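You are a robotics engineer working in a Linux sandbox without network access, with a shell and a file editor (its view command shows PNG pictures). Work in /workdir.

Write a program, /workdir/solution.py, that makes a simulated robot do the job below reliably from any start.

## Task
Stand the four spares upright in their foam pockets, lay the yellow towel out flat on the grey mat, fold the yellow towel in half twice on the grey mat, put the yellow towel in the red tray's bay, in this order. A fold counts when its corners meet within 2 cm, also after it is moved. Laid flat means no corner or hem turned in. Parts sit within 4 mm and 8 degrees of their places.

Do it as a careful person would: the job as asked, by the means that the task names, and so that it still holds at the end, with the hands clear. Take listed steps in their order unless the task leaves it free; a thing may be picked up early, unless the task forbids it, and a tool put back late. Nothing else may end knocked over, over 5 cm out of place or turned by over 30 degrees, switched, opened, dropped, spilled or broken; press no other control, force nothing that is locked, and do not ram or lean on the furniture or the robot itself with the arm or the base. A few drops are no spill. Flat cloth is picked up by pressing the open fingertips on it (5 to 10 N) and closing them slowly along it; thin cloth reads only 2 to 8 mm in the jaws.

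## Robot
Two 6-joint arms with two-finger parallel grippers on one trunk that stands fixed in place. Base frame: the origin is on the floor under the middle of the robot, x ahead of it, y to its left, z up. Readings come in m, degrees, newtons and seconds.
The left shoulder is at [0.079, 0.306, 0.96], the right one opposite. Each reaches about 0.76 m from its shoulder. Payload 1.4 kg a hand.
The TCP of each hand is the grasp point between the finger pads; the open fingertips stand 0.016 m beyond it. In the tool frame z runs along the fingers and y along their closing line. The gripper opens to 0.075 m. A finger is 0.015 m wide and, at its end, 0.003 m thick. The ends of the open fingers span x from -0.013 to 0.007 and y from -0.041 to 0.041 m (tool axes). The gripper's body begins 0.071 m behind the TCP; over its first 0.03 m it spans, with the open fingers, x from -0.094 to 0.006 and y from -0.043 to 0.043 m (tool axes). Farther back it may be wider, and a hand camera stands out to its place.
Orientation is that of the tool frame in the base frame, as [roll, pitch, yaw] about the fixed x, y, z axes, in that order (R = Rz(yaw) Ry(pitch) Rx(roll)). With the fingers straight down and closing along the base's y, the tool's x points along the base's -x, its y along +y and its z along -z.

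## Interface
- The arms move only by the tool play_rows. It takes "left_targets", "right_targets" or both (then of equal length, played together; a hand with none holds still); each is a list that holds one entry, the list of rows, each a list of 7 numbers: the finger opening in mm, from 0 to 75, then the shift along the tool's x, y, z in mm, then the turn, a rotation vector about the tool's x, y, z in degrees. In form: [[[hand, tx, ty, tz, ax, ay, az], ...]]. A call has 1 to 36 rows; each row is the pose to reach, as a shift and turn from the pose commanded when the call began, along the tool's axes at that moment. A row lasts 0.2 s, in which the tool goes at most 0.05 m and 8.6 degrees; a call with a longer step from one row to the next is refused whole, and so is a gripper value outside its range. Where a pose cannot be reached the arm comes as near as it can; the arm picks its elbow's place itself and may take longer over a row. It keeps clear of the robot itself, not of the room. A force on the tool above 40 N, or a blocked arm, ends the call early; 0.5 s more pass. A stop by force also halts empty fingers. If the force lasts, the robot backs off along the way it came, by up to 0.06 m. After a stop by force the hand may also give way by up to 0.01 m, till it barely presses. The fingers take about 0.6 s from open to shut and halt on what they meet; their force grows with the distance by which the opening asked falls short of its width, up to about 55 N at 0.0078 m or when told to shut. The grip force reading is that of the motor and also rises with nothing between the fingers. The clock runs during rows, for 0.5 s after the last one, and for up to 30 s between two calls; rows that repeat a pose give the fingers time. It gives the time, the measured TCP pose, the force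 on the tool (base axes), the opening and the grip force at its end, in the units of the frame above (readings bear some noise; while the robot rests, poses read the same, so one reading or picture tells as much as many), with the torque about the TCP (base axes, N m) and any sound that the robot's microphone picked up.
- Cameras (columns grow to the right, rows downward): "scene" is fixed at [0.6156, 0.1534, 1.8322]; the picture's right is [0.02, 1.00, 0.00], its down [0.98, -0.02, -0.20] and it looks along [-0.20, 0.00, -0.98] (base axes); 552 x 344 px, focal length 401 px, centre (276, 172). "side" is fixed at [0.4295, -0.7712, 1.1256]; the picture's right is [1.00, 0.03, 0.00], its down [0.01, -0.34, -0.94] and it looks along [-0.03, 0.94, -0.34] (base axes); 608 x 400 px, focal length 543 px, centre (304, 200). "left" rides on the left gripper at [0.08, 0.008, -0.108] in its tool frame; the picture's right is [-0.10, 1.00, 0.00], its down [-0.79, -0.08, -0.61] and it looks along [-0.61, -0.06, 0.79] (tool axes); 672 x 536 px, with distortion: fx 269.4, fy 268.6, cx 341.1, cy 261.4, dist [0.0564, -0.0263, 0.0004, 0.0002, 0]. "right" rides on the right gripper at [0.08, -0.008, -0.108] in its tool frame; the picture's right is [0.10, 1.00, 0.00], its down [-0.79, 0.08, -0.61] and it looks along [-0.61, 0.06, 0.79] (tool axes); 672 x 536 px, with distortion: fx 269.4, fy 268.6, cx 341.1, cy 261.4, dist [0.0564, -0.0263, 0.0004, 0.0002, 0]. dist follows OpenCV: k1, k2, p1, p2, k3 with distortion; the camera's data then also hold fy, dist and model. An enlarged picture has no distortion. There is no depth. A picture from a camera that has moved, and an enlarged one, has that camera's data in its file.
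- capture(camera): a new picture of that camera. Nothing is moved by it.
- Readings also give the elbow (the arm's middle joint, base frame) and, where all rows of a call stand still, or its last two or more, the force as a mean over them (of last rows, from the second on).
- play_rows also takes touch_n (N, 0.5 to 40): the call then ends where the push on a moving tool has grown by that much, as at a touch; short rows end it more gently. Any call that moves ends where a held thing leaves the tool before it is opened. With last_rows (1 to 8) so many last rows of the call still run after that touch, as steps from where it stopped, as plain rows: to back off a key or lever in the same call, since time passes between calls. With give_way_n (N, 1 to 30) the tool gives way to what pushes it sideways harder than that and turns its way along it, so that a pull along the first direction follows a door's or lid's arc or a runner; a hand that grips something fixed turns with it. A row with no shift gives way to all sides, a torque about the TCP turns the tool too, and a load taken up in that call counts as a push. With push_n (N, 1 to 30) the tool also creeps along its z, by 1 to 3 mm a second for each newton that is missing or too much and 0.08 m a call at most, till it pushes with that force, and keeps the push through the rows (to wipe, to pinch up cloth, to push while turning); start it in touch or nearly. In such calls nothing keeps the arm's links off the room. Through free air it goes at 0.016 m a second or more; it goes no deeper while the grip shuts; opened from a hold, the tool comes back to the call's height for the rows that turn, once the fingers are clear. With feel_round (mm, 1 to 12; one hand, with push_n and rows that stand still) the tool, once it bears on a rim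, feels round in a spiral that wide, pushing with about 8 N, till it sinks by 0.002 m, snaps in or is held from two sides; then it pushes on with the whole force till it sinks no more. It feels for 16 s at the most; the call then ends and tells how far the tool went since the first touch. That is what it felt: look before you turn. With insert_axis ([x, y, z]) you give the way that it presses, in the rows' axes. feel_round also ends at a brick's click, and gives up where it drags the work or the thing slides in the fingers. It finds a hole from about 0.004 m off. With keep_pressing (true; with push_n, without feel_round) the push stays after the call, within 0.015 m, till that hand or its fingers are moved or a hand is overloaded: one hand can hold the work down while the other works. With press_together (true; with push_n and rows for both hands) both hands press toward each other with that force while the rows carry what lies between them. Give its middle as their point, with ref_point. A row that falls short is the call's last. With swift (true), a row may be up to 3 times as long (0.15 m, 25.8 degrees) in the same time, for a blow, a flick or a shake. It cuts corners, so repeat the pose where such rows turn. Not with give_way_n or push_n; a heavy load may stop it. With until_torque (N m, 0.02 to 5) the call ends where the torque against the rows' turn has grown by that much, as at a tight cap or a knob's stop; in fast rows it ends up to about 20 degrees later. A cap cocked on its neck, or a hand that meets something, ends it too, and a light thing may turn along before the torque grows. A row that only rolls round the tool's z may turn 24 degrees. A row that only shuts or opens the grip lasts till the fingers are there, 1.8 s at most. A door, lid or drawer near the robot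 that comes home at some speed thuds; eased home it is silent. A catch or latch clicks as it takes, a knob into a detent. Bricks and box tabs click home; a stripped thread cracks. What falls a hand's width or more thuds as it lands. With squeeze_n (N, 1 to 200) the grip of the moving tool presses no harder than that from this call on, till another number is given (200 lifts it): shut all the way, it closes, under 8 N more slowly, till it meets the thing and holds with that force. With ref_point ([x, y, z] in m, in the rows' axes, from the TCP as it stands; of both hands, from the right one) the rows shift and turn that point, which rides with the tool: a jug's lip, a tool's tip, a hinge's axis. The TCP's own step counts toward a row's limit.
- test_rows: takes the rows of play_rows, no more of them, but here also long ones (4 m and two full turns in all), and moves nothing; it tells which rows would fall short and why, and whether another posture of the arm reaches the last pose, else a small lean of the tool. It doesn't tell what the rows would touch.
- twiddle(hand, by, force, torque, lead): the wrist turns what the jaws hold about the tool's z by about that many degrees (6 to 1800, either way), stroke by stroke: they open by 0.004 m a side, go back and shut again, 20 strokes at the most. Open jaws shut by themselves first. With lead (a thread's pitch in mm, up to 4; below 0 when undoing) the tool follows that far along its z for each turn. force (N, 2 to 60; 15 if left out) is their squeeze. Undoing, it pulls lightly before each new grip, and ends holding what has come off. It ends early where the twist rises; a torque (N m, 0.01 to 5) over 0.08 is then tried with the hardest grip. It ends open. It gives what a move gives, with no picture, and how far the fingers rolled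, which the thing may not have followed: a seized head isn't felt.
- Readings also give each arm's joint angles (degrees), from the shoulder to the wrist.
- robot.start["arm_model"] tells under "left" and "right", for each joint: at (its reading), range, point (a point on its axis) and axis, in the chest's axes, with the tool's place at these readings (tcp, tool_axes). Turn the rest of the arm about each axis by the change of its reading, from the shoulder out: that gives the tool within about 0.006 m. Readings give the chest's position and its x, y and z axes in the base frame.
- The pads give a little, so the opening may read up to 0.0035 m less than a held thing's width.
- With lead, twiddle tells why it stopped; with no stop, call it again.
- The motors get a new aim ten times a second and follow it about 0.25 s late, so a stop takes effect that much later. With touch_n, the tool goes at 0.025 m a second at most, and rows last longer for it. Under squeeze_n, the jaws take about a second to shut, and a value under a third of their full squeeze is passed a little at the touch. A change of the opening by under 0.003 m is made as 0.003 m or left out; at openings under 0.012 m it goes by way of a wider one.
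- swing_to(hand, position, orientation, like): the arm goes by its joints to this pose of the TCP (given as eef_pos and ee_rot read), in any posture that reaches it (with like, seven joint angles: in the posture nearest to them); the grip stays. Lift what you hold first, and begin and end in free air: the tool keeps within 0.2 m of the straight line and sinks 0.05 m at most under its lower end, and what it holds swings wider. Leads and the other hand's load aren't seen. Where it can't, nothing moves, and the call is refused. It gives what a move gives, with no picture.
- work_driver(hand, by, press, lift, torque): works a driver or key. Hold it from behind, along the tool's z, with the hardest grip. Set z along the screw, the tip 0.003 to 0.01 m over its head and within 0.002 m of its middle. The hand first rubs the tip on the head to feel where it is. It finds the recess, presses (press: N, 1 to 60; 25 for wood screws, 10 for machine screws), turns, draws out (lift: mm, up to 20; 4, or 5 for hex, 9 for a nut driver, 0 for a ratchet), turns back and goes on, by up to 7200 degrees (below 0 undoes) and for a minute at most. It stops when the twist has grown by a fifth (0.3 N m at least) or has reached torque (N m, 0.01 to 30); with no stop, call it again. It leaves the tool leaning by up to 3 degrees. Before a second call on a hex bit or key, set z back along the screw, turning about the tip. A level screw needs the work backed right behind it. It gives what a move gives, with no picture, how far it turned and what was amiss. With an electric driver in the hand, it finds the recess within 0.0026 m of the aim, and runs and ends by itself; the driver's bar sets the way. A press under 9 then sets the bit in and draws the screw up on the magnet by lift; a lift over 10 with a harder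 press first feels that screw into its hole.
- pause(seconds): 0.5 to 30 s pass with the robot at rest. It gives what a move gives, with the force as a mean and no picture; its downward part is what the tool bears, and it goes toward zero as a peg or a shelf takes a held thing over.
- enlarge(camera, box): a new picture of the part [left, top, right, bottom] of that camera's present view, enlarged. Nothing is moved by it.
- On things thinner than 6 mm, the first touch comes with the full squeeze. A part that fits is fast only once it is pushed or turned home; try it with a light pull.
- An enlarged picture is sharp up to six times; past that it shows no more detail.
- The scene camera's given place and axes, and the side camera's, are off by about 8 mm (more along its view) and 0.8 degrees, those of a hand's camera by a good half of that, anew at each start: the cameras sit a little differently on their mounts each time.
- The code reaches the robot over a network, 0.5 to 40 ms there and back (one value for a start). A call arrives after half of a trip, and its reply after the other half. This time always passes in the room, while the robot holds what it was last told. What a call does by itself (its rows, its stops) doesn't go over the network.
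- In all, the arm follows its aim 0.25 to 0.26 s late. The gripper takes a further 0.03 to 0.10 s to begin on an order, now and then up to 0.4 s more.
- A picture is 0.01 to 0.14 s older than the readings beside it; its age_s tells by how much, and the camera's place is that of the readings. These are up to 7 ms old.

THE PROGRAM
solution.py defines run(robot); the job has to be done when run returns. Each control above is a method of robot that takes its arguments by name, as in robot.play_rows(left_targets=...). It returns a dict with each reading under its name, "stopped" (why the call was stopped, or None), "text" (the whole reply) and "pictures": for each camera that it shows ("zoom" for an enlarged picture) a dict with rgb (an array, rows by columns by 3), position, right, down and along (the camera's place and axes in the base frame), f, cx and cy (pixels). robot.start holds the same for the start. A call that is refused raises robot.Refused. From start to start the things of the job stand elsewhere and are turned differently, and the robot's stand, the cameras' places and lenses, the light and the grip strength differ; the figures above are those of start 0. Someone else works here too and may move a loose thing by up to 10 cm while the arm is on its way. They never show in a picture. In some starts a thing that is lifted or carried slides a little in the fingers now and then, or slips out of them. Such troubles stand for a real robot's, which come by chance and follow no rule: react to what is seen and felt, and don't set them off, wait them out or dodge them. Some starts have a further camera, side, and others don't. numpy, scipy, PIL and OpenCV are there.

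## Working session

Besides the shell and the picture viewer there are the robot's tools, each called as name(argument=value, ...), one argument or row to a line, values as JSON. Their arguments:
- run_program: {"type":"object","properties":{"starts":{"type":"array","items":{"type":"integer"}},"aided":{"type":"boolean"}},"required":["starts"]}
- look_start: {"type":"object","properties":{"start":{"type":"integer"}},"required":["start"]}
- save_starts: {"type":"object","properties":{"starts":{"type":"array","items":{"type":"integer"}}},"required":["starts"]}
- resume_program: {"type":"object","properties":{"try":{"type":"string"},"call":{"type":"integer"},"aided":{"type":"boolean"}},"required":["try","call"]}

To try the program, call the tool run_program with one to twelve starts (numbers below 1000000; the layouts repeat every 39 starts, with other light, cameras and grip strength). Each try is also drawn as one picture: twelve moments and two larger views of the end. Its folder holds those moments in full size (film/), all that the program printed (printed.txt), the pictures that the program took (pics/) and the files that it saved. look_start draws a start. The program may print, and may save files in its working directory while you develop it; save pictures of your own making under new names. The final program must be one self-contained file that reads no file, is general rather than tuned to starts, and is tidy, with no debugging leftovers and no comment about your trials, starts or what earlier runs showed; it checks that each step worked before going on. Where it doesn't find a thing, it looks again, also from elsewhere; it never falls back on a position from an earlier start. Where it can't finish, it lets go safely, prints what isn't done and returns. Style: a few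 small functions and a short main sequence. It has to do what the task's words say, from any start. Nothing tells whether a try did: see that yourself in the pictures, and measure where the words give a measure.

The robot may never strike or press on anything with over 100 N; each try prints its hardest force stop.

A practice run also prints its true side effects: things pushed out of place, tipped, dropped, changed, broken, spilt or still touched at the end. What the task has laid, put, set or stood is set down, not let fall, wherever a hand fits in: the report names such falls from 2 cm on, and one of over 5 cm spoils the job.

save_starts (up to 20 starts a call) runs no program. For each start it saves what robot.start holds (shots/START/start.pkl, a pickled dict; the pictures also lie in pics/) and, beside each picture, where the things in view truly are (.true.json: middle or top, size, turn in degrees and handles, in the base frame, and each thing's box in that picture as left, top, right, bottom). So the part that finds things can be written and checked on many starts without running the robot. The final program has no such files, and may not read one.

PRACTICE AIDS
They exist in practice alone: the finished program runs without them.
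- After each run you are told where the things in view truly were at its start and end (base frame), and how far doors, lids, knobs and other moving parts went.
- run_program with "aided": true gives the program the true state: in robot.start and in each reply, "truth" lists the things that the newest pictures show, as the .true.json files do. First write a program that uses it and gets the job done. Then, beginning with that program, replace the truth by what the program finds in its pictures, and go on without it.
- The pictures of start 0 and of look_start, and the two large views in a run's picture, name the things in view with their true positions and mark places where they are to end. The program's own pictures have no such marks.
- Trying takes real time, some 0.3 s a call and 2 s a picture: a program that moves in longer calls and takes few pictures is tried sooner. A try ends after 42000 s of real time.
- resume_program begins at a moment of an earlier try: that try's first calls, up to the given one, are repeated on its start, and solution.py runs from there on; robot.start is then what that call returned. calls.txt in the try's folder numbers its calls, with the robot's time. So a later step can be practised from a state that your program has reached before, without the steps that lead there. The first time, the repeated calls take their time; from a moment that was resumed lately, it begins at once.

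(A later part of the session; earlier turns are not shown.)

```bash
cd /workdir; cat src/j_towel.py src/k_folds.py src/l_main.py
```

```text
# ---------------------------------------------------------------- spreading the towel

DIAGONAL = norm(TOWEL_SIZE)
APART = 0.26  # the least distance at which the hands work together


def try_pinches(rig, corner, *pinches):
    rig.missed.append(corner.point)
    take(rig, *pinches)
    rig.missed.clear()


def loose_corners(box):
    """Where the folds of this program leave the towel's corners, as signs along the axes of its box."""
    return [(1, 1), (1, -1)] if box.size.max() > 0.3 else [(np.sign(box.size[1] - box.size[0]), 1)]


def take_any_corner(rig, outline):
    """Takes the crisp, loose corner that juts out most and has been missed least; returns the hand."""
    box = outline.box()
    folded = 0.86 * np.prod(box.size) < outline.area < 0.65 * np.prod(TOWEL_SIZE)

    def rank(corner):
        closed = folded and tuple(np.sign(box.local(corner.point)[:2])) not in loose_corners(box)
        return misses(rig, corner.point), closed, corner.flaw + 20 * outline.bulk(corner.point)

    for corner in sorted(outline.corners()[:8], key=rank):
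        pinch = min((corner_pinch(rig, hand, corner) for hand in HANDS), key=lambda way: way.cost)
        if pinch.cost < np.inf:
            try_pinches(rig, corner, pinch)
            return pinch.hand
    raise Trouble("no corner of the towel can be reached")


def take_second_corner(rig, holder, choose, outline=None, near=None):
    """While one hand holds the towel, the other takes the corner that choose finds; tells whether it did."""
    for _ in range(2):
        corner = choose(outline or see_towel(rig, [OTHER[holder]], near))
        if not corner or norm((corner.point - rig.arm[holder].pose[0])[:2]) < APART:
            break
        try:
            take(rig, corner_pinch(rig, OTHER[holder], corner))
            return True
        except Trouble as trouble:
            note("TROUBLE", trouble)  #dbg
            check_hold(rig, [holder])
            outline = None
    note("TROUBLE no second corner")  #dbg
    return False


def take_lowest_corner(rig, holder):
    """Hangs the towel from one hand, trails its lowest corner on the mat, and takes that with the other."""
    arm, way = rig.arm[holder], unit({"left": [0.15, 0.31, 0], "right": [0.22, -0.26, 0]}[holder])
    start = work_centre(rig) - 0.09 * X - 0.14 * SIDE[holder] * Y
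    start[1] += SIDE[holder] * max(0.0, norm((start - arm.base)[:2]) - 0.62) * 1.2
    R = hand_down(way * SIDE[holder])

    def lowest(outline):
        return min(outline.corners(), key=lambda corner: corner.point @ way + 0.015 * min(corner.flaw, 4))

    rig.park([OTHER[holder]])
    for length in (DIAGONAL, 0.37):
        rise = [(at_height(arm.pose[0], max(arm.pose[0][2], TABLE + 0.15)), arm.aim[1]),
                (at_height(work_centre(rig), TABLE + 0.35), R), (start + (length + 0.015) * Z, R)]
        carry(rig, {holder: rise}, step=0.04)
        trail = ((0.08, 0.04), (0.2, 0.13), (0.36, 0.31))
        carry(rig, {holder: [(start + ahead * way + (length - down) * Z, R) for ahead, down in trail]})
        outline = see_towel(rig, [], start)
        note("trail", round(length, 2), round((arm.pose[0] - lowest(outline).point) @ way, 3), round(lowest(outline).flaw, 1))  #dbg
        if (arm.pose[0] - lowest(outline).point) @ way > APART:
            break
    return take_second_corner(rig, holder, lowest, outline, start)


def long_hem(outline, end):
    """The corner whose long hem runs to this end of the towel's diagonal, with that hem's exposure."""
    found = []
    for corner in outline.corners():
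        line = at_height(end - corner.point, 0)
        edge = max(corner.edges, key=lambda e: e @ line)
        if corner.flaw < 3.5 and 0.26 < norm(line) < 0.41 and edge @ unit(line) > 0.86 and line[0] > 0.07:
            found.append((outline.exposure(corner, edge), corner))
    note("hems", end, [(round(float(s), 2), c.point[:2].round(3).tolist()) for s, c in found])  #dbg
    return max(found, key=first, default=(0.7, None))


def take_upper_flap(rig, line):
    """Lays down the towel that hangs by its diagonal, and changes one grip for the corner of the upper flap.

    Returns the hand that kept its grip, and whether the other has the corner."""
    line.lay(0.2, 0.055, lean=0.35)
    outline = see_towel(rig, [])
    holder = max(HANDS, key=lambda hand: long_hem(outline, rig.arm[hand].pose[0])[0])
    rig.grip([OTHER[holder]], 0.03)
    return holder, take_second_corner(rig, holder, lambda seen: long_hem(seen, rig.arm[holder].pose[0])[1])


def take_long_side(rig, outline):
    """Takes both ends of a long side if the towel lies nearly open; tells whether it did."""
    corners, pairs = outline.corners() if outline.area > 0.65 * np.prod(TOWEL_SIZE) else [], []
    for a, b in itertools.permutations(corners, 2):
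        line = a.point - b.point
        if line[1] > 0.15 and -0.07 < norm(line) - TOWEL_SIZE[1] < 0.02 and misses(rig, a.point) < 2:
            along = {"left": max(a.edges, key=lambda e: -e @ line), "right": max(b.edges, key=lambda e: e @ line)}
            if min(-along["left"] @ unit(line), along["right"] @ unit(line)) > 0.88:
                pinches = [hem_pinch(rig, hand, corner, along[hand], camera=-along[hand])
                           for hand, corner in zip(HANDS, (a, b))]
                pairs.append((a.flaw + b.flaw + 3 * sum(pinch.cost for pinch in pinches), a, pinches))
    cost, corner, pinches = min(pairs, key=first, default=(np.inf, None, None))
    if cost < 12:
        try_pinches(rig, corner, *pinches)
    return cost < 12


class Line:
    """The towel hanging from both hands, pulled taut between them."""

    def __init__(self, rig):
        self.rig, self.centre = rig, work_centre(rig) - TOWEL_SIZE[0] / 2 * X
        line = rig.arm["left"].pose[0] - rig.arm["right"].pose[0]
        square = turn(Z * (np.pi / 2 - bearing(line)))
        closings = {hand: unit(at_height(square @ rig.arm[hand].aim[1][:, 1], 0)) for hand in HANDS}
        self.turns = {hand: hand_down(c[0] * X if abs(c[0]) > 0.42 else c) for hand, c in closings.items()}
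        self.span, top = max(0.22, norm(line) - 0.02), TOWEL_SIZE[0] + 0.02
        rising = {hand: (at_height(arm.pose[0], max(arm.pose[0][2], TABLE + 0.12)), arm.aim[1])
                  for hand, arm in rig.arm.items()}
        carry(rig, {hand: [rising[hand], self.pose(hand, -0.02, top)] for hand in HANDS})
        while self.span < DIAGONAL and self.gap() > self.span - 0.011:
            self.span += 0.022
            carry(rig, {hand: self.pose(hand, -0.02, top) for hand in HANDS})
        note("stretch", round(self.span, 3), round(self.gap(), 3), [np.degrees(bearing(R[:, 1])).round() for R in self.turns.values()])  #dbg
        self.span = self.gap() - 0.003

    def gap(self):
        return norm(self.rig.arm["left"].pose[0] - self.rig.arm["right"].pose[0])

    def pose(self, hand, ahead, height, lean=0.0):
        place = self.centre + [ahead, SIDE[hand] * self.span / 2, height]
        return place, turn(-SIDE[hand] * lean * X) @ self.turns[hand]

    def lay(self, depth, end_height, lean=0.0):
        """Draws the hands away from the robot and down, so that cloth of this depth settles behind them."""
        way = [(-0.05, depth + 0.02), (0.01, depth - 0.015), (0.55 * depth, 0.48 * depth),
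               (depth - 0.02, 0.022 + end_height, lean), (depth, end_height, lean)]
        carry(self.rig, {hand: [self.pose(hand, *point) for point in way] for hand in HANDS})


def find_long_side(rig, outline):
    """Takes the towel and changes grips until the hands hold a long side; returns its line."""
    chosen = take_long_side(rig, outline)
    holder, failures = "left" if chosen else take_any_corner(rig, outline), 0
    for _ in range(6):
        line = (chosen or take_lowest_corner(rig, holder)) and Line(rig)
        if line and line.span > 0.374:
            holder, chosen = take_upper_flap(rig, line)
            line = chosen and Line(rig)
        if line and (0.285 if chosen else 0.325) < line.span <= 0.374:
            return line
        chosen, failures = False, failures + (not line)
        if failures == 2:
            break
        if line:
            rig.grip([holder], 0.03)
            holder = OTHER[holder]
    raise Trouble("no long side of the towel was found")


def spread_towel(rig, outline):
    """Hangs the towel up by a long side and lays it out on the mat."""
    find_long_side(rig, outline).lay(TOWEL_SIZE[0] - 0.02, 0.008)
    let_go(rig, {hand: X for hand in HANDS})


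def lies_flat(outline):
    """Whether the towel shows as its full rectangle, with four crisp corners and square to the robot."""
    box, corners = outline.box(), outline.corners()[:4]
    missing = max(min(norm(corner.point - point) for corner in corners) for point in box.corners())
    note("flat?", box.size, round(np.degrees(box.yaw), 1), round(outline.area / np.prod(TOWEL_SIZE), 3), round(missing, 4), [round(float(c.flaw), 1) for c in corners], box.centre)  #dbg
    return (outline.area > 0.98 * np.prod(TOWEL_SIZE) and missing < 0.014 and corners[-1].flaw < 1.7
            and abs(box.yaw) < 0.14 and np.abs(box.size - TOWEL_SIZE - 0.006).max() < 0.014)


# ---------------------------------------------------------------- folding and stowing

# A fold's way: its length, its points as shares of that along and up, and the hand's last lean and height.
FIRST_FOLD = 0.235, ((0.2, 0.5), (0.5, 0.48), (0.78, 0.3), (0.93, 0.15)), 0.5, 0.011
SECOND_FOLD = 0.33, ((0.2, 0.3), (0.5, 0.5), (0.75, 0.38), (0.93, 0.14)), 0.95, 0.019
STRIP, BUNDLE = (0.141, 0.381), (0.144, 0.194)


def lay_over(rig, goals, across, fold):
    """Carries the held cloth across in an arch and lets go of it at the goals.

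    The fingers come to point back along the cloth, so that its hem is not bent up."""
    ways, ends, (reach, points, lean, height) = {}, {}, fold
    for hand, (b, R) in goals.items():
        a = b - max(reach, (b - rig.arm[hand].pose[0]) @ across) * across
        arch = [(a + (b - a) * along + reach * up * Z, leaning(R, -across, lean * min(1, 1.4 * along)))
                for along, up in points]
        ways[hand] = [pose for pose in arch if (pose[0] - rig.arm[hand].pose[0]) @ across > 0]
        ends[hand] = b + height * Z, leaning(R, -across, lean)
    carry(rig, ways, step=0.025)
    glance(rig, "arched")  #dbg
    for hand in goals:
        rig.look(hand)
    carry(rig, ends, step=0.01)
    rig.settle(ends, 0.004)
    glance(rig, "placed"); note("   lean", [np.degrees(np.arcsin(-rig.arm[h].pose[1][:, 2] @ across)).round() for h in ends])  #dbg
    let_go(rig, {hand: across for hand in ends})
    glance(rig, "let go")  #dbg


def fold_away(rig, outline):
    """Lifts the near long side, draws the towel toward the robot, and lays that side on the far one."""
    ahead, left, _ = outline.box().axes.T
    near = {hand: outline.tip(SIDE[hand] * left - ahead) for hand in HANDS}
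    pinches = [Pinch(rig, hand, outline.nearest(near[hand] - INSET * SIDE[hand] * left), ahead, SIDE[hand] * left,
                     tab=tab, steady=True) for hand, tab in zip(HANDS, (0.0195, 0.0155))]
    take(rig, *pinches)
    span = norm(rig.arm["left"].pose[0] - rig.arm["right"].pose[0])
    drawn = np.array([max(0.24, rig.bench.mat.corners()[:, 0].min() - 0.045), work_centre(rig)[1], TABLE + 0.14])
    turns = {pinch.hand: hand_down(X * np.sign(pinch.closing[0])) for pinch in pinches}
    carry(rig, {hand: [(drawn + [out, SIDE[hand] * span / 2, 0], turns[hand]) for out in (0.07, 0)] for hand in HANDS},
          step=0.025)
    outline, goals = Outline(rig.overview(work_centre(rig) - 0.08 * X, 0.24)), {}
    glance(rig, "drawn")  #dbg
    ends = {hand: outline.tip(SIDE[hand] * Y + 1.5 * X) for hand in HANDS}
    if abs(norm(ends["left"] - ends["right"]) - TOWEL_SIZE[1] - 0.006) > 0.02:
        raise Trouble("the towel's far corners are not in view")
    left = unit(ends["left"] - ends["right"])
    ahead, middle = np.cross(left, Z), at_height((ends["left"] + ends["right"]) / 2, TABLE)
    for hand, short in zip(HANDS, (-0.004, 0.0115)):
        goal = middle + (SIDE[hand] * (span / 2 + 0.002) + 0.005) * left - short * ahead
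        goals[hand] = goal, turn(Z * bearing(ahead)) @ turns[hand]
        note("FOLD", hand, "start", rel(rig, near[hand]), "end", rel(rig, ends[hand]), "b", rel(rig, goal), "w", rig.arm[hand].width)  #dbg
    lay_over(rig, goals, ahead, FIRST_FOLD)
    return list(ends.values())


def fold_across(rig, outline):
    """Folds the right end of the strip onto the left one; a little short, as carrying draws the upper layers on."""
    ahead, left, _ = outline.box().axes.T
    start, end = (outline.nearest(outline.tip(ahead + side * left) - 0.062 * ahead) for side in (-1, 1))
    ways = (Pinch(rig, "left", start, left, layers=2, tab=0.03, steady=True, shove=shove) for shove in (0, 0.016))
    pinch = min(ways, key=lambda way: way.cost + 40 * way.shove)
    take(rig, pinch)
    goal = at_height(end, TABLE) - 0.02 * left + 0.004 * ahead
    note("FOLD left start", rel(rig, start), "end", rel(rig, end), "b", rel(rig, goal), "w", rig.arm["left"].width, "shove", pinch.shove)  #dbg
    lay_over(rig, {"left": (goal, hand_down(pinch.closing))}, left, SECOND_FOLD)
    return [outline.tip(ahead + left)]


def turn_bundle(rig, outline):
    """Presses on the folded towel and slides it round, so that the right hand reaches its loose corners."""
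    box, bench = outline.box(), rig.bench
    goal = Rect([max(0.27, bench.mat.corners()[:, 0].min() + 0.015) + BUNDLE[1] / 2,
                 bench.tray.corners()[:, 1].max() + 0.04 + BUNDLE[0] / 2, TABLE], bench.bay.yaw + np.pi / 2, BUNDLE)
    diagonal = unit([*box.size, 0])
    hold = np.r_[box.size / 2, 4 * LAYER] - 0.0615 * diagonal, hand_down(diagonal)
    way = [compose((at_height(box.centre + (goal.centre - box.centre) * shift, TABLE - 0.002),
                    turn(Z * (box.yaw + (goal.yaw - box.yaw) * twist))), hold)
           for shift, twist in ((0, 0), (0.25, 0), (0.5, 0.4), (0.75, 0.8), (1, 1))]
    rig.travel({"left": raised(way[0], 0.045)}, opening=0.075)
    rig.move({"left": way[0]}, step=0.012)
    rig.move({"left": way[1:]}, step=0.018, forces={"left": -4 * Z})
    rig.lift(["left"], 0.05, step=0.02)


def stow(rig, outline):
    """Takes the folded towel by its four loose corners, hangs it over the bay and lays it in."""
    box, bay = outline.box(), rig.bench.bay
    ahead, left, _ = box.axes.T
    hem = outline.nearest(outline.tip(left - ahead) - 0.028 * left)
    pinch = Pinch(rig, "right", hem, ahead, -left, layers=4, tab=0.04, steady=True)
    take(rig, pinch)
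    length = at_height(box.point(box.size[0] / 2, 0) - pinch.pose(0)[0], 0)

    def arc(*points):
        p, R = pinch.pose(0)
        return {"right": [(p + along * length + up * norm(length) * Z, R) for along, up in points]}

    carry(rig, arc((0.2, 0.36), (0.45, 0.8), (0.55, 1.38)), step=0.025)
    spin = turn(Z * (bay.yaw - box.yaw))
    pinch.hem = bay.point(0.008, 0) + spin @ at_height(pinch.hem - box.centre, 0)
    pinch.inward, pinch.closing, length = spin @ pinch.inward, spin @ pinch.closing, spin @ length
    carry(rig, arc((0.95, 1.38)), step=0.025)
    carry(rig, arc((0.95, 1.05), (0.85, 0.88), (0.5, 0.58), (0.1, 0.24), (0, 0.12)), step=0.02)
    pinch.scoop = 0.78
    undo(rig, pinch)
    glance(rig, "left")  #dbg


# ---------------------------------------------------------------- the job

def misfit(rig, box, signs, layers, covered):
    """How far apart the layers' corners lie at a corner of the towel's box, the covered ones included."""
    corner, (a, b) = box.point(*box.size * signs / 2), -box.axes.T[:2] * np.reshape(signs, (2, 1))
    corner[2] = BAY_FLOOR if rig.bench.bay.outside(corner) < 0 else TABLE
    points = stacked_corners(rig.overview(corner + 0.03 * (a + b), 0.08), corner, a, b, layers)
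    seen = max(norm((p - q)[:2]) for p in points for q in points)  #dbg
    points += [point for point in covered if norm(point - corner) < 0.08]
    measured(rig, corner, layers, seen, points)  #dbg
    return max(norm((p - q)[:2]) for p in points for q in points)


def is_folded(rig, outline, size, covered, tolerance):
    """Whether the towel shows as a full rectangle of this size, whose loose corners meet."""
    box = outline.box()
    excess = np.sort(box.size) - size
    note("folded?", (excess * 1000).round(1), round(outline.area / np.prod(box.size), 3))  #dbg
    if excess.min() < -0.012 or excess.max() > tolerance or outline.area < 0.86 * np.prod(box.size):
        return False
    loose = loose_corners(box)
    return all(misfit(rig, box, signs, 4 // len(loose), covered) < tolerance for signs in loose)


def next_step(rig, outline, steps, covered):
    """The step that the towel needs as it lies after these steps, or None if it is done."""
    last, tolerance = steps[-1], 0.016 + 0.001 * steps.count(fold_away)
    if rig.bench.bay.outside(outline.points).max() < 0.004 and last is stow:
        return None if is_folded(rig, outline, BUNDLE, covered, tolerance + 0.003) else spread_towel
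    if rig.bench.mat.outside(outline.points).max() < 0.003:
        if last in (fold_across, turn_bundle, stow) and is_folded(rig, outline, BUNDLE, covered, tolerance + 0.002):
            return stow if outline.box().size[0] > outline.box().size[1] else turn_bundle
        if last in (fold_away, fold_across) and is_folded(rig, outline, STRIP, covered, tolerance):
            return fold_across
        if lies_flat(outline):
            return fold_away
    return spread_towel


def map_for_cloth(rig):
    wide = rig.overview(rig.bench.mat.centre, 0.5)
    rig.bench.follow(wide)
    rig.terrain = Terrain(rig.bench, rig.spares).including(rig.spares)
    rig.terrain.heap_up(wide, NAVY, 0.14)


def put_towel_away(rig):
    """Spreads, folds and stows the towel, and starts over where a look shows that a step has failed."""
    steps, covered = [None], []
    for _ in range(30):
        try:
            put_down(rig)
            outline = see_towel(rig)
            map_for_cloth(rig)
            step, covered = next_step(rig, outline, steps, covered), []
            inspect(rig, steps[-1], outline)  #dbg
            if step is None:
                return True
            steps.append(spread_towel if steps[-3:] == [step] * 3 else step)
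            if steps[-1] is spread_towel and rig.t > PATIENCE:
                break
            note("STEP", steps[-1].__name__, rig.t)  #dbg
            covered = steps[-1](rig, outline) or []
        except Trouble as trouble:
            print("Trying again:", trouble)
            note("TROUBLE", rig.t, trouble)  #dbg
    return False


def clear_hands(rig):
    """Sets down what is still held, opens the hands and takes them aside."""
    with contextlib.suppress(Trouble):
        put_down(rig)
    with contextlib.suppress(Trouble):
        rig.grip(HANDS, 0.04)
        rig.park()


def run(robot):
    rig, spares_stand, towel_stowed = Rig(robot), False, False
    try:
        rig.get_bearings()
        spares_stand = stand_spares(rig)
        towel_stowed = spares_stand and put_towel_away(rig)
        note("RESULT", spares_stand, towel_stowed, rig.t)  #dbg
        spares_stand = spares_stand and stand_spares(rig)
    except Trouble as trouble:
        print("Giving up:", trouble)
    finally:
        clear_hands(rig)
    if not spares_stand:
        print("Not done: not all four spares stand in their pockets.")
    if not towel_stowed:
        print("Not done: the towel does not lie folded in the bay.")
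```

```bash
cd /workdir; ls runs/031_start27 | grep -v pkl; cat dev/dbg_helpers.py; for s in 27 29 30 33 34 35 37; do echo == $s; grep -E "STEP|folded\?|MEAS|FOLD|TROUBLE" runs/031_start$s/log.txt | cut -c1-220; done
```

```text
calls.txt
film
film.png
log.txt
pics
printed.txt
solution.py


# ---------------------------------------------------------------- logging during development
def to_bench(rig,P):
    M=np.array(rig.truth['grey mat']['top']); return rig.bench.mat.centre+(np.array(P)-M)@rig.bench.mat.axes.T
def report(rig,o):
    b=o.box(); s=f"box {(b.size*1000).round()} at {((b.centre-rig.bench.mat.centre)[:2]*1000).round()} yaw {np.degrees(b.yaw):.1f} area {o.area/np.prod(TOWEL_SIZE):.3f}"
    t=getattr(rig,'truth',{}).get('yellow towel')
    if t:
        C=to_bench(rig,t['own_corners']); s+=f" TRUE {np.round((C-rig.bench.mat.centre)*1000).astype(int).tolist()} open {t['lies_open']} d01,12,23,30,02,13={[round(1000*norm((C[i]-C[j])[:2])) for i,j in ((0,1),(1,2),(2,3),(3,0),(0,2),(1,3))]}"
    note('TOWEL',rig.kept,rig.t,s)
def rel(rig,p): return np.round((p-rig.bench.mat.centre)*1000).astype(int).tolist()
def glance(rig,tag):
    if not hasattr(rig,'truth'): return
    rig.call('enlarge',camera='scene',box=[0,0,*rig.scene['rgb'].shape[1::-1]])
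    t=rig.truth.get('yellow towel')
    if t: note('GLANCE',tag,rig.t,rel(rig,to_bench(rig,t['own_corners'])),{h:(rel(rig,a.pose[0]),a.width) for h,a in rig.arm.items() if a.opening==0})
TN={'crimp box':'crimp box','flux jar':'flux jar','solder reel':'small solder reel','capacitor':'white run capacitor'}
def tell(rig,tag,spare=None):
    for s in [spare] if spare else rig.spares:
        t=getattr(rig,'truth',{}).get(TN[s.name]); line=f"{tag} {s.name} t={rig.t} "
        if s.pose: line+=f"at {s.pose[0].round(3)} tilt {np.degrees(tilt(s.pose[1][:,2])):.1f} seat {((s.pose[0]-s.seat(rig.bench.foam.pose)[0])*1000).round(1)} {s.seated}"
        else: line+='NOT FOUND'
        if t and 'grey mat' in rig.truth:
            c=to_bench(rig,t['centre']); line+=f" | true tilt {t['tilt']} foot {t['foot_top_z'][0]}"
            line+=f" err {((s.pose[0]+s.pose[1][:,2]*(.003 if s.name=='capacitor' else 0)-c)*1000).round(1)}" if s.pose else f" at {c}"
        note('SPARE',line)
def trial_report(move,foam,toe,way,before,n):
    s,a=move.spare,move.arm; off,R=compose(inverse(s.seat(foam)),s.pose); w=move.target[1]@unit(toe); t=getattr(move.rig,'truth',{}).get(TN[s.name],{})
    note('TRIAL',s.name.split()[-1],'ok' if s.is_sunk(foam) else 'BAD',f"true {t.get('foot_top_z',[0])[0]} {t.get('tilt')} sq {s.squeeze} dirtool {np.degrees(bearing(a.pose[1].T@w)):.0f} dirout {np.degrees((bearing(w)-bearing(a.pose[0]-a.base)+np.pi)%(2*np.pi)-np.pi):.0f} n {n} dz {1000*(a.pose[0]-way[-1][0])[2]:.1f} off {(off*1000).round(1)} tilt {np.degrees(tilt(R[:,2])):.1f} yaw {np.degrees(np.arcsin(R[0,1])):.1f} slip {np.degrees(norm(angle_of(before[1].T@move.grasp[1])[:2])):.1f}")
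def inspect(rig,last,outline):
    t=getattr(rig,'truth',{}).get('yellow towel')
    if t and last in (fold_away,fold_across,turn_bundle,stow):
        C=to_bench(rig,t['own_corners']); D=[norm((a-b)[:2]) for a,b in itertools.combinations(C,2)]
        note('SPREAD',last.__name__,rig.kept,[round(1000*d) for d in sorted(D)][:2 if max(D)>.15 else 6],{})
def measured(rig,corner,layers,seen,points):
    t=getattr(rig,'truth',{}).get('yellow towel'); true=None
    if t:
        C=sorted(to_bench(rig,t['own_corners']),key=lambda p:norm(p-corner))[:layers]; true=round(1000*max(norm((a-b)[:2]) for a in C for b in C))
    note('MISFIT',rig.kept,layers,'true',true,'seen',round(1000*seen),'with covered',round(1000*max(norm((p-q)[:2]) for p in points for q in points)),rel(rig,np.array(points)))
== 27
TROUBLE 141.1 the solder reel is not where it was seen
STEP spread_towel 262.4
TROUBLE no second corner
STEP fold_away 458.7
FOLD left start [-191, 214, 3] end [-50, 199, 3] b [-46, 196, 0] w 0.0034
FOLD right start [-193, -158, 3] end [-50, -165, 3] b [-61, -152, 0] w 0.0023
folded? [1.  3.8] 0.943
STEP fold_across 495.7
TROUBLE 514.2 a move was stopped
TROUBLE 517.1 an arm cannot go there
folded? [  1.8 187.3] 0.898
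folded? [4.8 0.3] 0.898
STEP fold_across 523.1
FOLD left start [-137, -176, 3] end [-107, 192, 3] b [-104, 172, 0] w 0.0061 shove 0
folded? [ 1.5 -3.9] 0.944
folded? [   4.5 -190.9] 0.944
STEP spread_towel 554.6
STEP spread_towel 637.4
STEP spread_towel 741.5
STEP fold_away 779.0
FOLD left start [-173, 197, 3] end [-51, 207, 3] b [-47, 204, 0] w 0.0023
FOLD right start [-162, -176, 3] end [-48, -157, 3] b [-59, -144, 0] w 0.0027
folded? [-1.7  4.9] 0.952
STEP fold_across 815.1
FOLD left start [-107, -162, 3] end [-107, 223, 3] b [-103, 203, 0] w 0.0046 shove 0
folded? [-3.1  2.4] 0.958
STEP turn_bundle 846.7
folded? [-4.1  3. ] 0.942
STEP stow 867.2
folded? [-0.1  3.4] 0.958
== 29
STEP spread_towel 274.2
STEP spread_towel 381.2
STEP fold_away 419.1
FOLD left start [-215, 195, 3] end [-72, 209, 3] b [-68, 202, 0] w 0.002
FOLD right start [-183, -174, 3] end [-68, -161, 3] b [-80, -144, 0] w 0.0024
folded? [-2.7 -2.3] 0.963
STEP fold_across 456.5
FOLD left start [-132, -162, 3] end [-130, 215, 3] b [-126, 195, 0] w 0.006 shove 0
folded? [-2.6 -0.5] 0.961
STEP turn_bundle 486.1
folded? [-3.1 -0.1] 0.96
STEP stow 504.9
folded? [1.2 0.1] 0.951
== 30
STEP spread_towel 248.3
STEP spread_towel 348.4
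STEP fold_away 387.9
FOLD left start [-145, 209, 3] end [1, 208, 3] b [5, 203, 0] w 0.0027
FOLD right start [-141, -164, 3] end [3, -159, 3] b [-9, -144, 0] w 0.0023
folded? [-0.3  2.8] 0.948
STEP fold_across 425.8
FOLD left start [-63, -162, 3] end [-62, 219, 3] b [-58, 199, 0] w 0.0042 shove 0
folded? [-4.8 10.6] 0.906
STEP turn_bundle 456.0
folded? [-5.7 10.6] 0.903
STEP stow 474.7
folded? [0.3 1. ] 0.949
== 33
TROUBLE 140.6 the solder reel is not where it was seen
STEP spread_towel 257.5
STEP spread_towel 363.8
STEP fold_away 402.8
FOLD left start [-212, 205, 3] end [-74, 209, 3] b [-70, 201, 0] w 0.0025
FOLD right start [-207, -166, 3] end [-72, -162, 3] b [-84, -144, 0] w 0.0025
folded? [-3.7  2.7] 0.971
STEP fold_across 439.5
FOLD left start [-140, -163, 3] end [-126, 217, 3] b [-123, 197, 0] w 0.004 shove 0
folded? [ 2.2 -0.3] 0.944
STEP turn_bundle 470.8
folded? [ 2.3 -5. ] 0.931
STEP stow 490.5
folded? [ 8.4 -1.4] 0.935
== 34
STEP spread_towel 271.5
STEP spread_towel 341.6
STEP spread_towel 379.0
STEP fold_away 416.8
FOLD left start [-198, 216, 3] end [-59, 202, 3] b [-55, 198, 0] w 0.0024
FOLD right start [-199, -156, 3] end [-59, -163, 3] b [-70, -149, 0] w 0.0014
folded? [-1.8  3.9] 0.953
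STEP fold_across 453.1
FOLD left start [-122, -166, 3] end [-116, 215, 3] b [-113, 195, 0] w 0.0059 shove 0
folded? [-2.9  0.2] 0.955
STEP turn_bundle 484.1
folded? [-2.6 -3.1] 0.952
STEP stow 504.3
folded? [-0.6  4. ] 0.939
== 35
STEP spread_towel 239.3
STEP spread_towel 498.0
STEP spread_towel 605.1
STEP fold_away 643.7
FOLD left start [-201, 185, 3] end [-58, 184, 3] b [-54, 176, 0] w 0.0036
FOLD right start [-188, -187, 3] end [-52, -185, 3] b [-64, -167, 0] w 0.0025
folded? [-2.8 -1.9] 0.961
STEP fold_across 680.9
FOLD left start [-114, -187, 3] end [-118, 190, 3] b [-114, 170, 0] w 0.0042 shove 0
folded? [-2.  -3.2] 0.954
STEP turn_bundle 710.5
folded? [-2.6 -6.5] 0.971
STEP stow 728.9
folded? [ 1.5 -1.4] 0.941
== 37
STEP spread_towel 264.9
STEP spread_towel 370.2
STEP spread_towel 410.7
STEP fold_away 450.7
FOLD left start [-192, 187, 3] end [-43, 189, 3] b [-39, 183, 0] w 0.0024
FOLD right start [-186, -188, 3] end [-43, -179, 3] b [-55, -164, 0] w 0.0024
folded? [-1.1  3.5] 0.95
STEP fold_across 487.9
FOLD left start [-109, -181, 3] end [-99, 197, 3] b [-95, 177, 0] w 0.0045 shove 0
folded? [-5.2  0.6] 0.952
folded? [  -2.2 -186.4] 0.952
STEP spread_towel 519.8
TROUBLE no second corner
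TROUBLE no second corner
TROUBLE 647.9 no long side of the towel was found
STEP spread_towel 664.2
STEP spread_towel 738.9
STEP spread_towel 817.1
STEP fold_away 923.7
FOLD left start [-177, 194, 3] end [-50, 192, 3] b [-46, 191, 0] w 0.0024
FOLD right start [-175, -182, 3] end [-43, -170, 3] b [-55, -159, 0] w 0.0027
folded? [-4.1  4.2] 0.972
STEP fold_across 961.1
TROUBLE 982.5 the pinch missed the towel or one of its layers
folded? [ -5.3 188.6] 0.958
folded? [-2.3  1.6] 0.958
STEP fold_across 989.0
TROUBLE 1010.2 the pinch missed the towel or one of its layers
folded? [ -4.2 191.6] 0.951
folded? [-1.2  4.6] 0.951
STEP fold_across 1016.8
FOLD left start [-124, -174, 3] end [-105, 206, 3] b [-102, 186, 0] w 0.006 shove 0
folded? [ 3.9 -1.6] 0.936
folded? [   6.9 -188.6] 0.936
```

```bash
cd /workdir; cat dev/t46.py; python dev/t46.py 030; ls runs | sed 's/_start.*//' | uniq -c | tail -12
```

```text
# corner offsets (B,C,D relative to A) in the bundle's own frame, per step
import sys,re,glob,ast,itertools,numpy as np
def rot(a): return np.array([[np.cos(a),-np.sin(a)],[np.sin(a),np.cos(a)]])
for f in sorted(sum([glob.glob(f'runs/{r}_*/log.txt') for r in sys.argv[1:]],[])):
    step=None; order=None; out=[]; seen=set()
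    for l in open(f):
        if l.startswith('STEP'): step=l.split()[1]; done=False; t=l.split()[2]
        m=re.search(r'(\[\[.*?\]\])',l) if l.startswith(('TOWEL','GLANCE')) else None
        if not m or step in (None,'spread_towel'): continue
        C=np.array(ast.literal_eval(m[1]),float); tag='end' if l.startswith('TOWEL') else ' '.join(l[7:].split(' [')[0].split()[:-1])
        if step=='fold_away':
            if tag=='drawn':
                far=np.argsort(C[:,2])[:2]; near=np.argsort(C[:,2])[2:]
                order=[max(far,key=lambda i:C[i,1]),max(near,key=lambda i:C[i,1]),min(near,key=lambda i:C[i,1]),min(far,key=lambda i:C[i,1])]
            if tag=='end' and order:
                A,B,Cc,D=C[order]; yaw=np.arctan2(*(A-D)[[1,0]])-np.pi/2; R=rot(yaw); A0=A
                print(f.split('/')[1],t,'fold1 B-A',((B-A)[:2]@R).round(),'C-D',((Cc-D)[:2]@R).round(),'yaw',round(np.degrees(yaw)))
            continue
        if not order or tag not in ('placed','let go','end','closed'): continue
        A,B,Cc,D=C[order]
        if step in('stow',) or step=='turn_bundle' and tag=='end': R=rot(np.pi/2)
        s=[((p-A)[:2]@R).round().astype(int).tolist() for p in (B,Cc,D)]; sp=max(np.linalg.norm((a-b)[:2]) for a,b in itertools.combinations(C,2))
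        if step=='fold_across' and tag=='closed': print('     closed C-D',((Cc-D)[:2]@R).round(), l.split(']]')[1].strip(), 'D',D); continue
        print(f"     {step[:6]:6} {tag:7} B,C,D {str(s):38} z {C[order][:,2].astype(int)} spread {sp:.0f}",'A moved '+str(((A-A0)[:2]@R).round()) if step=='fold_across' else '')
030_start11 421.8 fold1 B-A [-9. 13.] C-D [ 3. 11.] yaw -2
030_start11 674.8 fold1 B-A [-2.  8.] C-D [-3.  4.] yaw 1
030_start14 267.3 fold1 B-A [-2.  6.] C-D [-1.  9.] yaw -1
     closed C-D [4. 8.] {'left': ([-15, -139, 6], 0.0044)} D [  36. -165.    8.]
     fold_a placed  B,C,D [[-2, 6], [-1, 5], [-8, -16]]          z [ 3  9 23 38] spread 23 A moved [-1.  5.]
     fold_a let go  B,C,D [[-2, 5], [2, 5], [-1, -7]]            z [ 3  8 15 24] spread 12 A moved [-4.  8.]
     fold_a end     B,C,D [[-2, 5], [2, 5], [-1, -7]]            z [ 3  8 15 24] spread 12 A moved [-4.  8.]
030_start14 596.2 fold1 B-A [-3.  7.] C-D [-2.  7.] yaw 0
     closed C-D [-1.  2.] {'left': ([-10, -132, 5], 0.0059)} D [  44. -142.   15.]
     fold_a placed  B,C,D [[-3, 5], [-3, 6], [-2, -4]]           z [ 5 12 18 23] spread 10 A moved [-2.  5.]
     fold_a let go  B,C,D [[-2, 5], [3, 6], [5, -6]]             z [ 5 12 17 21] spread 13 A moved [-5.  6.]
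     fold_a end     B,C,D [[-2, 5], [3, 6], [5, -6]]             z [ 5 12 17 21] spread 13 A moved [-5.  6.]
030_start15 475.2 fold1 B-A [-6.  7.] C-D [-4. 10.] yaw -1
     closed C-D [9. 8.] {'left': ([-135, -126, 7], 0.006)} D [ -92. -149.    3.]
     fold_a placed  B,C,D [[-7, 7], [-2, 6], [-39, -24]]         z [ 6 13 22 58] spread 48 A moved [-1.  1.]
     fold_a let go  B,C,D [[-7, 6], [-2, 6], [-10, -4]]          z [ 5 12 18 31] spread 13 A moved [-1.  2.]
     fold_a end     B,C,D [[-7, 6], [-2, 6], [-10, -4]]          z [ 5 12 18 31] spread 13 A moved [-1.  2.]
     turn_b end     B,C,D [[-5, 6], [0, 6], [-6, 0]]             z [ 4  9 15 22] spread 8 
     stow   closed  B,C,D [[1, -7], [5, -3], [-3, -7]]           z [ 6 12 22 44] spread 9 
     stow   placed  B,C,D [[-1, -9], [6, 7], [-2, 14]]           z [20 18 35 54] spread 23 
     stow   end     B,C,D [[-6, 18], [2, 20], [-1, 16]]          z [ 7  7 12 25] spread 20 
030_start18 390.5 fold1 B-A [-1.  2.] C-D [24. 16.] yaw 0
030_start20 309.1 fold1 B-A [-1.  4.] C-D [-2.  8.] yaw -1
     closed C-D [2. 1.] {'left': ([-118, -122, 7], 0.0062)} D [ -61. -140.   14.]
     fold_a placed  B,C,D [[-3, 3], [4, 9], [-3, 2]]             z [ 6 12 31 47] spread 10 A moved [ 0. -4.]
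     fold_a let go  B,C,D [[-2, 3], [5, 13], [12, 5]]            z [ 3  9 14 15] spread 14 A moved [ 0. -4.]
     fold_a end     B,C,D [[-2, 3], [5, 13], [12, 5]]            z [ 3  9 14 15] spread 14 A moved [ 0. -4.]
     turn_b end     B,C,D [[-5, 4], [4, 14], [15, 6]]            z [ 4  6 12 15] spread 20 
     stow   closed  B,C,D [[-4, 4], [-2, 11], [14, 11]]          z [13 23 37 46] spread 19 
     stow   placed  B,C,D [[-5, 7], [-4, 18], [13, 22]]          z [18 26 38 46] spread 26 
     stow   end     B,C,D [[-2, 6], [-1, 24], [17, 17]]          z [ 7 12 12 16] spread 24 
030_start24 474.6 fold1 B-A [-13.  13.] C-D [5. 8.] yaw -2
030_start25 165.9 fold1 B-A [-63.  98.] C-D [78.  2.] yaw -37
030_start25 357.3 fold1 B-A [-2.  5.] C-D [1. 7.] yaw -2
     closed C-D [ 2. 10.] {'left': ([-91, -152, 6], 0.0068)} D [ -42. -163.   16.]
     fold_a placed  B,C,D [[-2, 2], [4, -1], [-2, -29]]          z [ 3 10 28 42] spread 31 A moved [-6.  3.]
     fold_a let go  B,C,D [[-3, 3], [8, 7], [4, -7]]             z [ 3  8 13 25] spread 15 A moved [-6.  3.]
     fold_a end     B,C,D [[-3, 3], [8, 7], [4, -7]]             z [ 3  8 13 25] spread 15 A moved [-6.  3.]
     turn_b end     B,C,D [[-2, 4], [9, 9], [5, -4]]             z [ 3  8 12 22] spread 14 
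     stow   closed  B,C,D [[6, -8], [9, -2], [4, -6]]            z [12 21 35 35] spread 10 
     stow   placed  B,C,D [[5, -5], [10, 6], [4, 2]]             z [12 22 34 35] spread 12 
     stow   end     B,C,D [[-2, 2], [10, 16], [9, 9]]            z [ 7 12 11 25] spread 19 
030_start25 690.0 fold1 B-A [-6. 12.] C-D [-2.  9.] yaw -1
030_start46 614.0 fold1 B-A [-6.  4.] C-D [-2. 11.] yaw -2
     fold_a end     B,C,D [[-5, 4], [-1, -362], [2, -374]]       z [ 5 11 18  3] spread 378 A moved [0. 0.]
     fold_a end     B,C,D [[-5, 4], [0, -361], [3, -373]]        z [ 5 11 18  3] spread 377 A moved [0. 0.]
     fold_a end     B,C,D [[-5, 4], [0, -361], [4, -372]]        z [ 5 11 18  3] spread 376 A moved [0. 0.]
030_start8 364.8 fold1 B-A [1. 4.] C-D [-3.  7.] yaw -1
     closed C-D [5. 7.] {'left': ([-100, -127, 6], 0.006)} D [ -54. -153.    4.]
     fold_a placed  B,C,D [[1, 4], [2, -3], [-23, -30]]          z [ 4 10 30 56] spread 42 A moved [-2.  3.]
     fold_a let go  B,C,D [[1, 5], [3, 6], [1, -6]]              z [ 4 10 16 24] spread 12 A moved [-2.  3.]
     fold_a end     B,C,D [[1, 5], [3, 6], [1, -6]]              z [ 4 10 16 24] spread 12 A moved [-2.  3.]
     turn_b end     B,C,D [[1, 4], [4, 5], [4, -5]]              z [ 3  9 15 21] spread 10 
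     stow   closed  B,C,D [[2, 2], [4, 5], [3, 3]]               z [15 27 37 41] spread 6 
     stow   placed  B,C,D [[2, 6], [5, 13], [4, 12]]             z [16 27 37 41] spread 14 
     stow   end     B,C,D [[-2, 4], [2, 17], [0, 15]]            z [ 7 12 17 23] spread 17 
     12 018
      1 019
      1 020
      1 021
      1 022
      1 023
     12 024
     12 026
     12 027
     12 030
     12 031
      1 032
```

```bash
cd /workdir; for s in 27 29 30 33 34 35 37; do echo == $s; grep -E "STEP (fold_across|stow|turn)|MISFIT" runs/031_start$s/log.txt | cut -c1-200; done; cat dev/build.py; cat dev/t5.py
```

```text
== 27
MISFIT 114 2 true None seen 15 with covered 15 [[-50, 206, 14], [-50, 210, 6], [-39, 200, 6], [-39, 200, 6], [-50, 199, 3]]
MISFIT 115 2 true None seen 10 with covered 10 [[-50, -164, 14], [-54, -173, 6], [-52, -172, 6], [-52, -172, 6], [-50, -165, 3]]
STEP fold_across 495.7
MISFIT 119 2 true None seen 14 with covered 14 [[-55, 193, 14], [-56, 195, 6], [-44, 188, 6], [-44, 188, 6]]
MISFIT 120 2 true None seen 9 with covered 9 [[-71, -178, 14], [-76, -186, 6], [-75, -185, 6], [-71, -179, 6]]
STEP fold_across 523.1
MISFIT 125 4 true None seen 26 with covered 26 [[-40, 183, 26], [-58, 201, 6], [-38, 189, 6], [-38, 189, 6], [-46, 187, 3]]
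MISFIT 151 2 true None seen 4 with covered 16 [[-44, 218, 14], [-44, 222, 6], [-44, 222, 6], [-44, 222, 6], [-51, 207, 3]]
MISFIT 152 2 true None seen 8 with covered 8 [[-44, -152, 14], [-46, -160, 6], [-44, -159, 6], [-44, -159, 6], [-48, -157, 3]]
STEP fold_across 815.1
MISFIT 157 4 true None seen 11 with covered 14 [[-48, 208, 26], [-48, 219, 6], [-46, 218, 6], [-43, 211, 6], [-45, 221, 3]]
STEP turn_bundle 846.7
MISFIT 160 4 true None seen 11 with covered 11 [[-190, -17, 26], [-193, -13, 6], [-200, -19, 6], [-201, -20, 6]]
STEP stow 867.2
MISFIT 166 4 true None seen 8 with covered 8 [[-64, -269, 30], [-70, -270, 10], [-70, -270, 10], [-71, -272, 10]]
== 29
MISFIT 112 2 true None seen 10 with covered 10 [[-69, 212, 14], [-70, 216, 6], [-63, 210, 6], [-63, 210, 6], [-72, 209, 3]]
MISFIT 113 2 true None seen 11 with covered 11 [[-67, -152, 14], [-68, -164, 6], [-66, -163, 6], [-66, -163, 6], [-68, -161, 3]]
STEP fold_across 456.5
MISFIT 118 4 true None seen 14 with covered 14 [[-63, 205, 26], [-61, 219, 6], [-61, 219, 6], [-60, 217, 6], [-69, 213, 3]]
STEP turn_bundle 486.1
MISFIT 121 4 true None seen 15 with covered 15 [[-196, -12, 26], [-209, -12, 6], [-209, -12, 6], [-210, -13, 6]]
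STEP stow 504.9
MISFIT 127 4 true None seen 9 with covered 9 [[-51, -256, 30], [-59, -261, 10], [-59, -261, 10], [-59, -261, 10]]
== 30
MISFIT 104 2 true None seen 4 with covered 13 [[3, 217, 14], [3, 220, 6], [3, 220, 6], [3, 220, 6], [1, 208, 3]]
MISFIT 105 2 true None seen 8 with covered 8 [[3, -155, 14], [0, -163, 6], [0, -163, 6], [0, -163, 6], [3, -159, 3]]
STEP fold_across 425.8
MISFIT 110 4 true None seen 12 with covered 14 [[2, 205, 26], [1, 217, 6], [3, 216, 6], [3, 216, 6], [1, 220, 3]]
STEP turn_bundle 456.0
MISFIT 113 4 true None seen 9 with covered 9 [[-143, -19, 26], [-151, -15, 6], [-151, -15, 6], [-152, -17, 6]]
STEP stow 474.7
MISFIT 117 4 true None seen 6 with covered 6 [[-55, -268, 30], [-61, -268, 10], [-61, -268, 10], [-61, -268, 10]]
== 33
MISFIT 113 2 true None seen 4 with covered 13 [[-66, 213, 14], [-62, 213, 6], [-62, 213, 6], [-62, 213, 6], [-74, 209, 3]]
MISFIT 114 2 true None seen 4 with covered 4 [[-74, -160, 14], [-73, -165, 6], [-73, -165, 6], [-73, -165, 6], [-72, -162, 3]]
STEP fold_across 439.5
MISFIT 119 4 true None seen 16 with covered 16 [[-56, 202, 26], [-67, 214, 6], [-56, 208, 6], [-55, 207, 6], [-64, 212, 3]]
STEP turn_bundle 470.8
MISFIT 122 4 true None seen 14 with covered 14 [[-192, -5, 26], [-202, -12, 6], [-202, -12, 6], [-204, -13, 6]]
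STEP stow 490.5
MISFIT 128 4 true None seen 10 with covered 10 [[-48, -243, 30], [-51, -251, 10], [-53, -251, 10], [-53, -251, 10]]
== 34
MISFIT 114 2 true None seen 4 with covered 12 [[-52, 208, 14], [-52, 212, 6], [-52, 212, 6], [-52, 212, 6], [-59, 202, 3]]
MISFIT 115 2 true None seen 9 with covered 9 [[-61, -160, 14], [-59, -169, 6], [-57, -168, 6], [-57, -168, 6], [-59, -163, 3]]
STEP fold_across 453.1
MISFIT 120 4 true None seen 14 with covered 14 [[-54, 199, 26], [-55, 214, 6], [-53, 212, 6], [-52, 211, 6], [-54, 211, 3]]
STEP turn_bundle 484.1
MISFIT 123 4 true None seen 13 with covered 13 [[-187, -13, 26], [-197, -6, 6], [-197, -6, 6], [-200, -11, 6]]
STEP stow 504.3
MISFIT 129 4 true None seen 8 with covered 8 [[-57, -267, 30], [-64, -262, 10], [-64, -262, 10], [-64, -263, 10]]
== 35
MISFIT 123 2 true None seen 14 with covered 14 [[-67, 182, 14], [-56, 186, 6], [-53, 184, 6], [-53, 184, 6], [-58, 184, 3]]
MISFIT 124 2 true None seen 8 with covered 8 [[-52, -180, 14], [-52, -187, 6], [-52, -187, 6], [-52, -187, 6], [-52, -185, 3]]
STEP fold_across 680.9
MISFIT 129 4 true None seen 6 with covered 6 [[-59, 181, 26], [-57, 187, 6], [-57, 187, 6], [-57, 187, 6], [-58, 184, 3]]
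STEP turn_bundle 710.5
MISFIT 132 4 true None seen 8 with covered 8 [[-187, -19, 26], [-191, -18, 6], [-195, -21, 6], [-195, -21, 6]]
STEP stow 728.9
MISFIT 138 4 true None seen 15 with covered 15 [[-64, -263, 30], [-65, -265, 10], [-65, -265, 10], [-72, -276, 10]]
== 37
MISFIT 116 2 true None seen 2 with covered 12 [[-37, 197, 14], [-37, 199, 6], [-37, 199, 6], [-36, 197, 6], [-43, 189, 3]]
MISFIT 117 2 true None seen 5 with covered 7 [[-47, -174, 14], [-46, -179, 6], [-46, -179, 6], [-45, -177, 6], [-43, -179, 3]]
STEP fold_across 487.9
MISFIT 122 4 true None seen 20 with covered 20 [[-36, 181, 26], [-38, 201, 6], [-38, 201, 6], [-31, 190, 6], [-38, 195, 3]]
MISFIT 163 2 true None seen 2 with covered 17 [[-44, 208, 14], [-44, 208, 6], [-43, 207, 6], [-43, 207, 6], [-50, 192, 3]]
MISFIT 164 2 true None seen 7 with covered 11 [[-54, -170, 14], [-49, -174, 6], [-48, -173, 6], [-48, -173, 6], [-43, -170, 3]]
STEP fold_across 961.1
MISFIT 168 2 true None seen 1 with covered 1 [[-43, 206, 14], [-42, 206, 6], [-42, 206, 6], [-42, 206, 6]]
MISFIT 169 2 true None seen 5 with covered 5 [[-58, -170, 14], [-56, -174, 6], [-55, -173, 6], [-55, -173, 6]]
STEP fold_across 989.0
MISFIT 173 2 true None seen 2 with covered 2 [[-42, 206, 14], [-43, 206, 6], [-42, 205, 6], [-42, 205, 6]]
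MISFIT 174 2 true None seen 5 with covered 5 [[-63, -172, 14], [-59, -175, 6], [-59, -175, 6], [-59, -175, 6]]
STEP fold_across 1016.8
MISFIT 179 4 true None seen 21 with covered 21 [[-32, 188, 26], [-44, 205, 6], [-42, 204, 6], [-32, 188, 6], [-44, 204, 3]]
import glob, sys, re, ast
mode = sys.argv[1]; out = sys.argv[2] if len(sys.argv) > 2 else '/workdir/solution.py'
text = ''.join(open(f).read() for f in sorted(glob.glob('/workdir/src/[a-z]_*.py')))
tidy = ''.join(l for l in text.splitlines(True) if not l.rstrip().endswith('#dbg'))
ast.parse(tidy)
for i, l in enumerate(tidy.splitlines(), 1):
    if len(l) > 120: print('LONG', i, len(l), l.strip()[:70])
for w in ('note(', 'glance(', 'tell(', 'truth', 'pickle', 'open('):
    if w in tidy: print('LEFTOVER', w)
open(out, 'w').write(tidy if mode == 'tidy' else text + open('/workdir/dev/dbg_helpers.py').read())
print(mode, len(tidy.splitlines()), 'tidy lines ->', out)
exec(open('/workdir/dev/fake.py').read())
RealOutline=Outline; SH=[None]
class V:
    def project(s,p): return p
    def holds(s,p,m): return np.array([True])
def Outline(view,height=0,near=None):
    P=SH[0]; P=np.array(P() if callable(P) else P); P=np.c_[P[:,:2],np.full(len(P),TABLE+LAYER)]; o=RealOutline.__new__(RealOutline); ring=np.vstack([P,P[:1]])
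    a=np.cross(P,np.roll(P,-1,0))[:,2].sum()/2; ring=ring[::int(np.sign(a))]; o.area=abs(a); o.view=V(); o.bulk=lambda p:0
    way=np.r_[0,np.cumsum(np.linalg.norm(np.diff(ring,axis=0),axis=1))]; o.points=np.transpose([np.interp(np.arange(0,way[-1],0.002),way,c) for c in ring.T]); o.centre=o.points.mean(0); o.exposure=lambda c,e:np.random.rand(); return o
def glance(*a): pass
Pinch.check=lambda s,v:None
spans=[]
def kite():
    h=[h for h in HANDS if holds_cloth(rig.arm[h])][0]; sg=SIDE[h]; tip=rig.arm[h].pose[0][:2]-0.3*unit([0.22,0.26*sg])
    return tip+np.array([(0,0),(0,.1),(.1,.2),(.15,.15),(.1,0)])*[1,sg]
gap0=Line.gap
def gap(s):
    if not hasattr(s,'lim'): s.lim=spans.pop(0)
    return min(gap0(s),s.lim)
Line.gap=gap
tu=take_upper_flap
def take_upper_flap(rig,line):
    SH[0]=w+np.array([(.06,-.22),(.06,.22),(-.15,.07),(-.1,.0),(-.15,-.07)]); return tu(rig,line)
tl=take_lowest_corner
def take_lowest_corner(rig,h):
    SH[0]=kite; return tl(rig,h)
def fa(rig,o):
    SH[0]=Rect(S,0.02,(.14,.378)).corners(); fold_away(rig,o)
for k in map(int,sys.argv[2:]):
    rig=fake_rig(k); 
    for sp in rig.spares: sp.pose=sp.seat(rig.bench.foam.pose)
    rig.terrain=Terrain(rig.bench,rig.spares).including(rig.spares); M=rig.bench.mat.centre[:2]; W=work_centre(rig); w=W[:2]; print('=====',k,M,W)
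    S=W.copy(); S[0]=max(.24,M[0]-.27)+.13
    spans[:]=[0.23,0.46,0.35,0.35]; low=[0]; play=rig.play
    def pl(paths,*a,**kw):
        for h,path in paths.items():
            for q in path:
                pose=rig.arm[h].true.pose(q)[0]; g=rig.terrain.gaps(placed(pose,hand_points(round(max(.008,rig.arm[h].opening),3)))); 
                if g.min()<-0.008 and g.min()<low[0]-0.003: low[0]=g.min(); print('  COLLIDES',h,pose[0],round(g.min(),3))
        return play(paths,*a,**kw)
    rig.play=pl
    steps=((M+np.array([(-.028,-.164),(-.02,-.09),(0.02,0),(0,.08),(-.1,.07),(-.12,0),(-.1,-.15)]),spread_towel),(Rect(W,0.2,(.275,.37)).corners(),spread_towel),(Rect(W,0.02,(.28,.378)).corners(),fa),(Rect(S,0.02,(.14,.378)).corners(),fold_across),
      (Rect(S+(0,.094,0),0.02,(.14,.19)).corners(),turn_bundle),(Rect([max(.27,M[0]-.21)+.097,M[1]-.105,0],0.02,(.19,.14)).corners(),stow))
    for shape,f in steps[int(sys.argv[1]):]:
        try:
            SH[0]=shape; low[0]=0; f(rig,see_towel(rig)); a=rig.arm; print('   end tilt',[np.degrees(np.arcsin(a[h].pose[1][:2,2])).round() for h in HANDS])
        except Trouble as e: print('END',e)
    print('time',rig.t)
```

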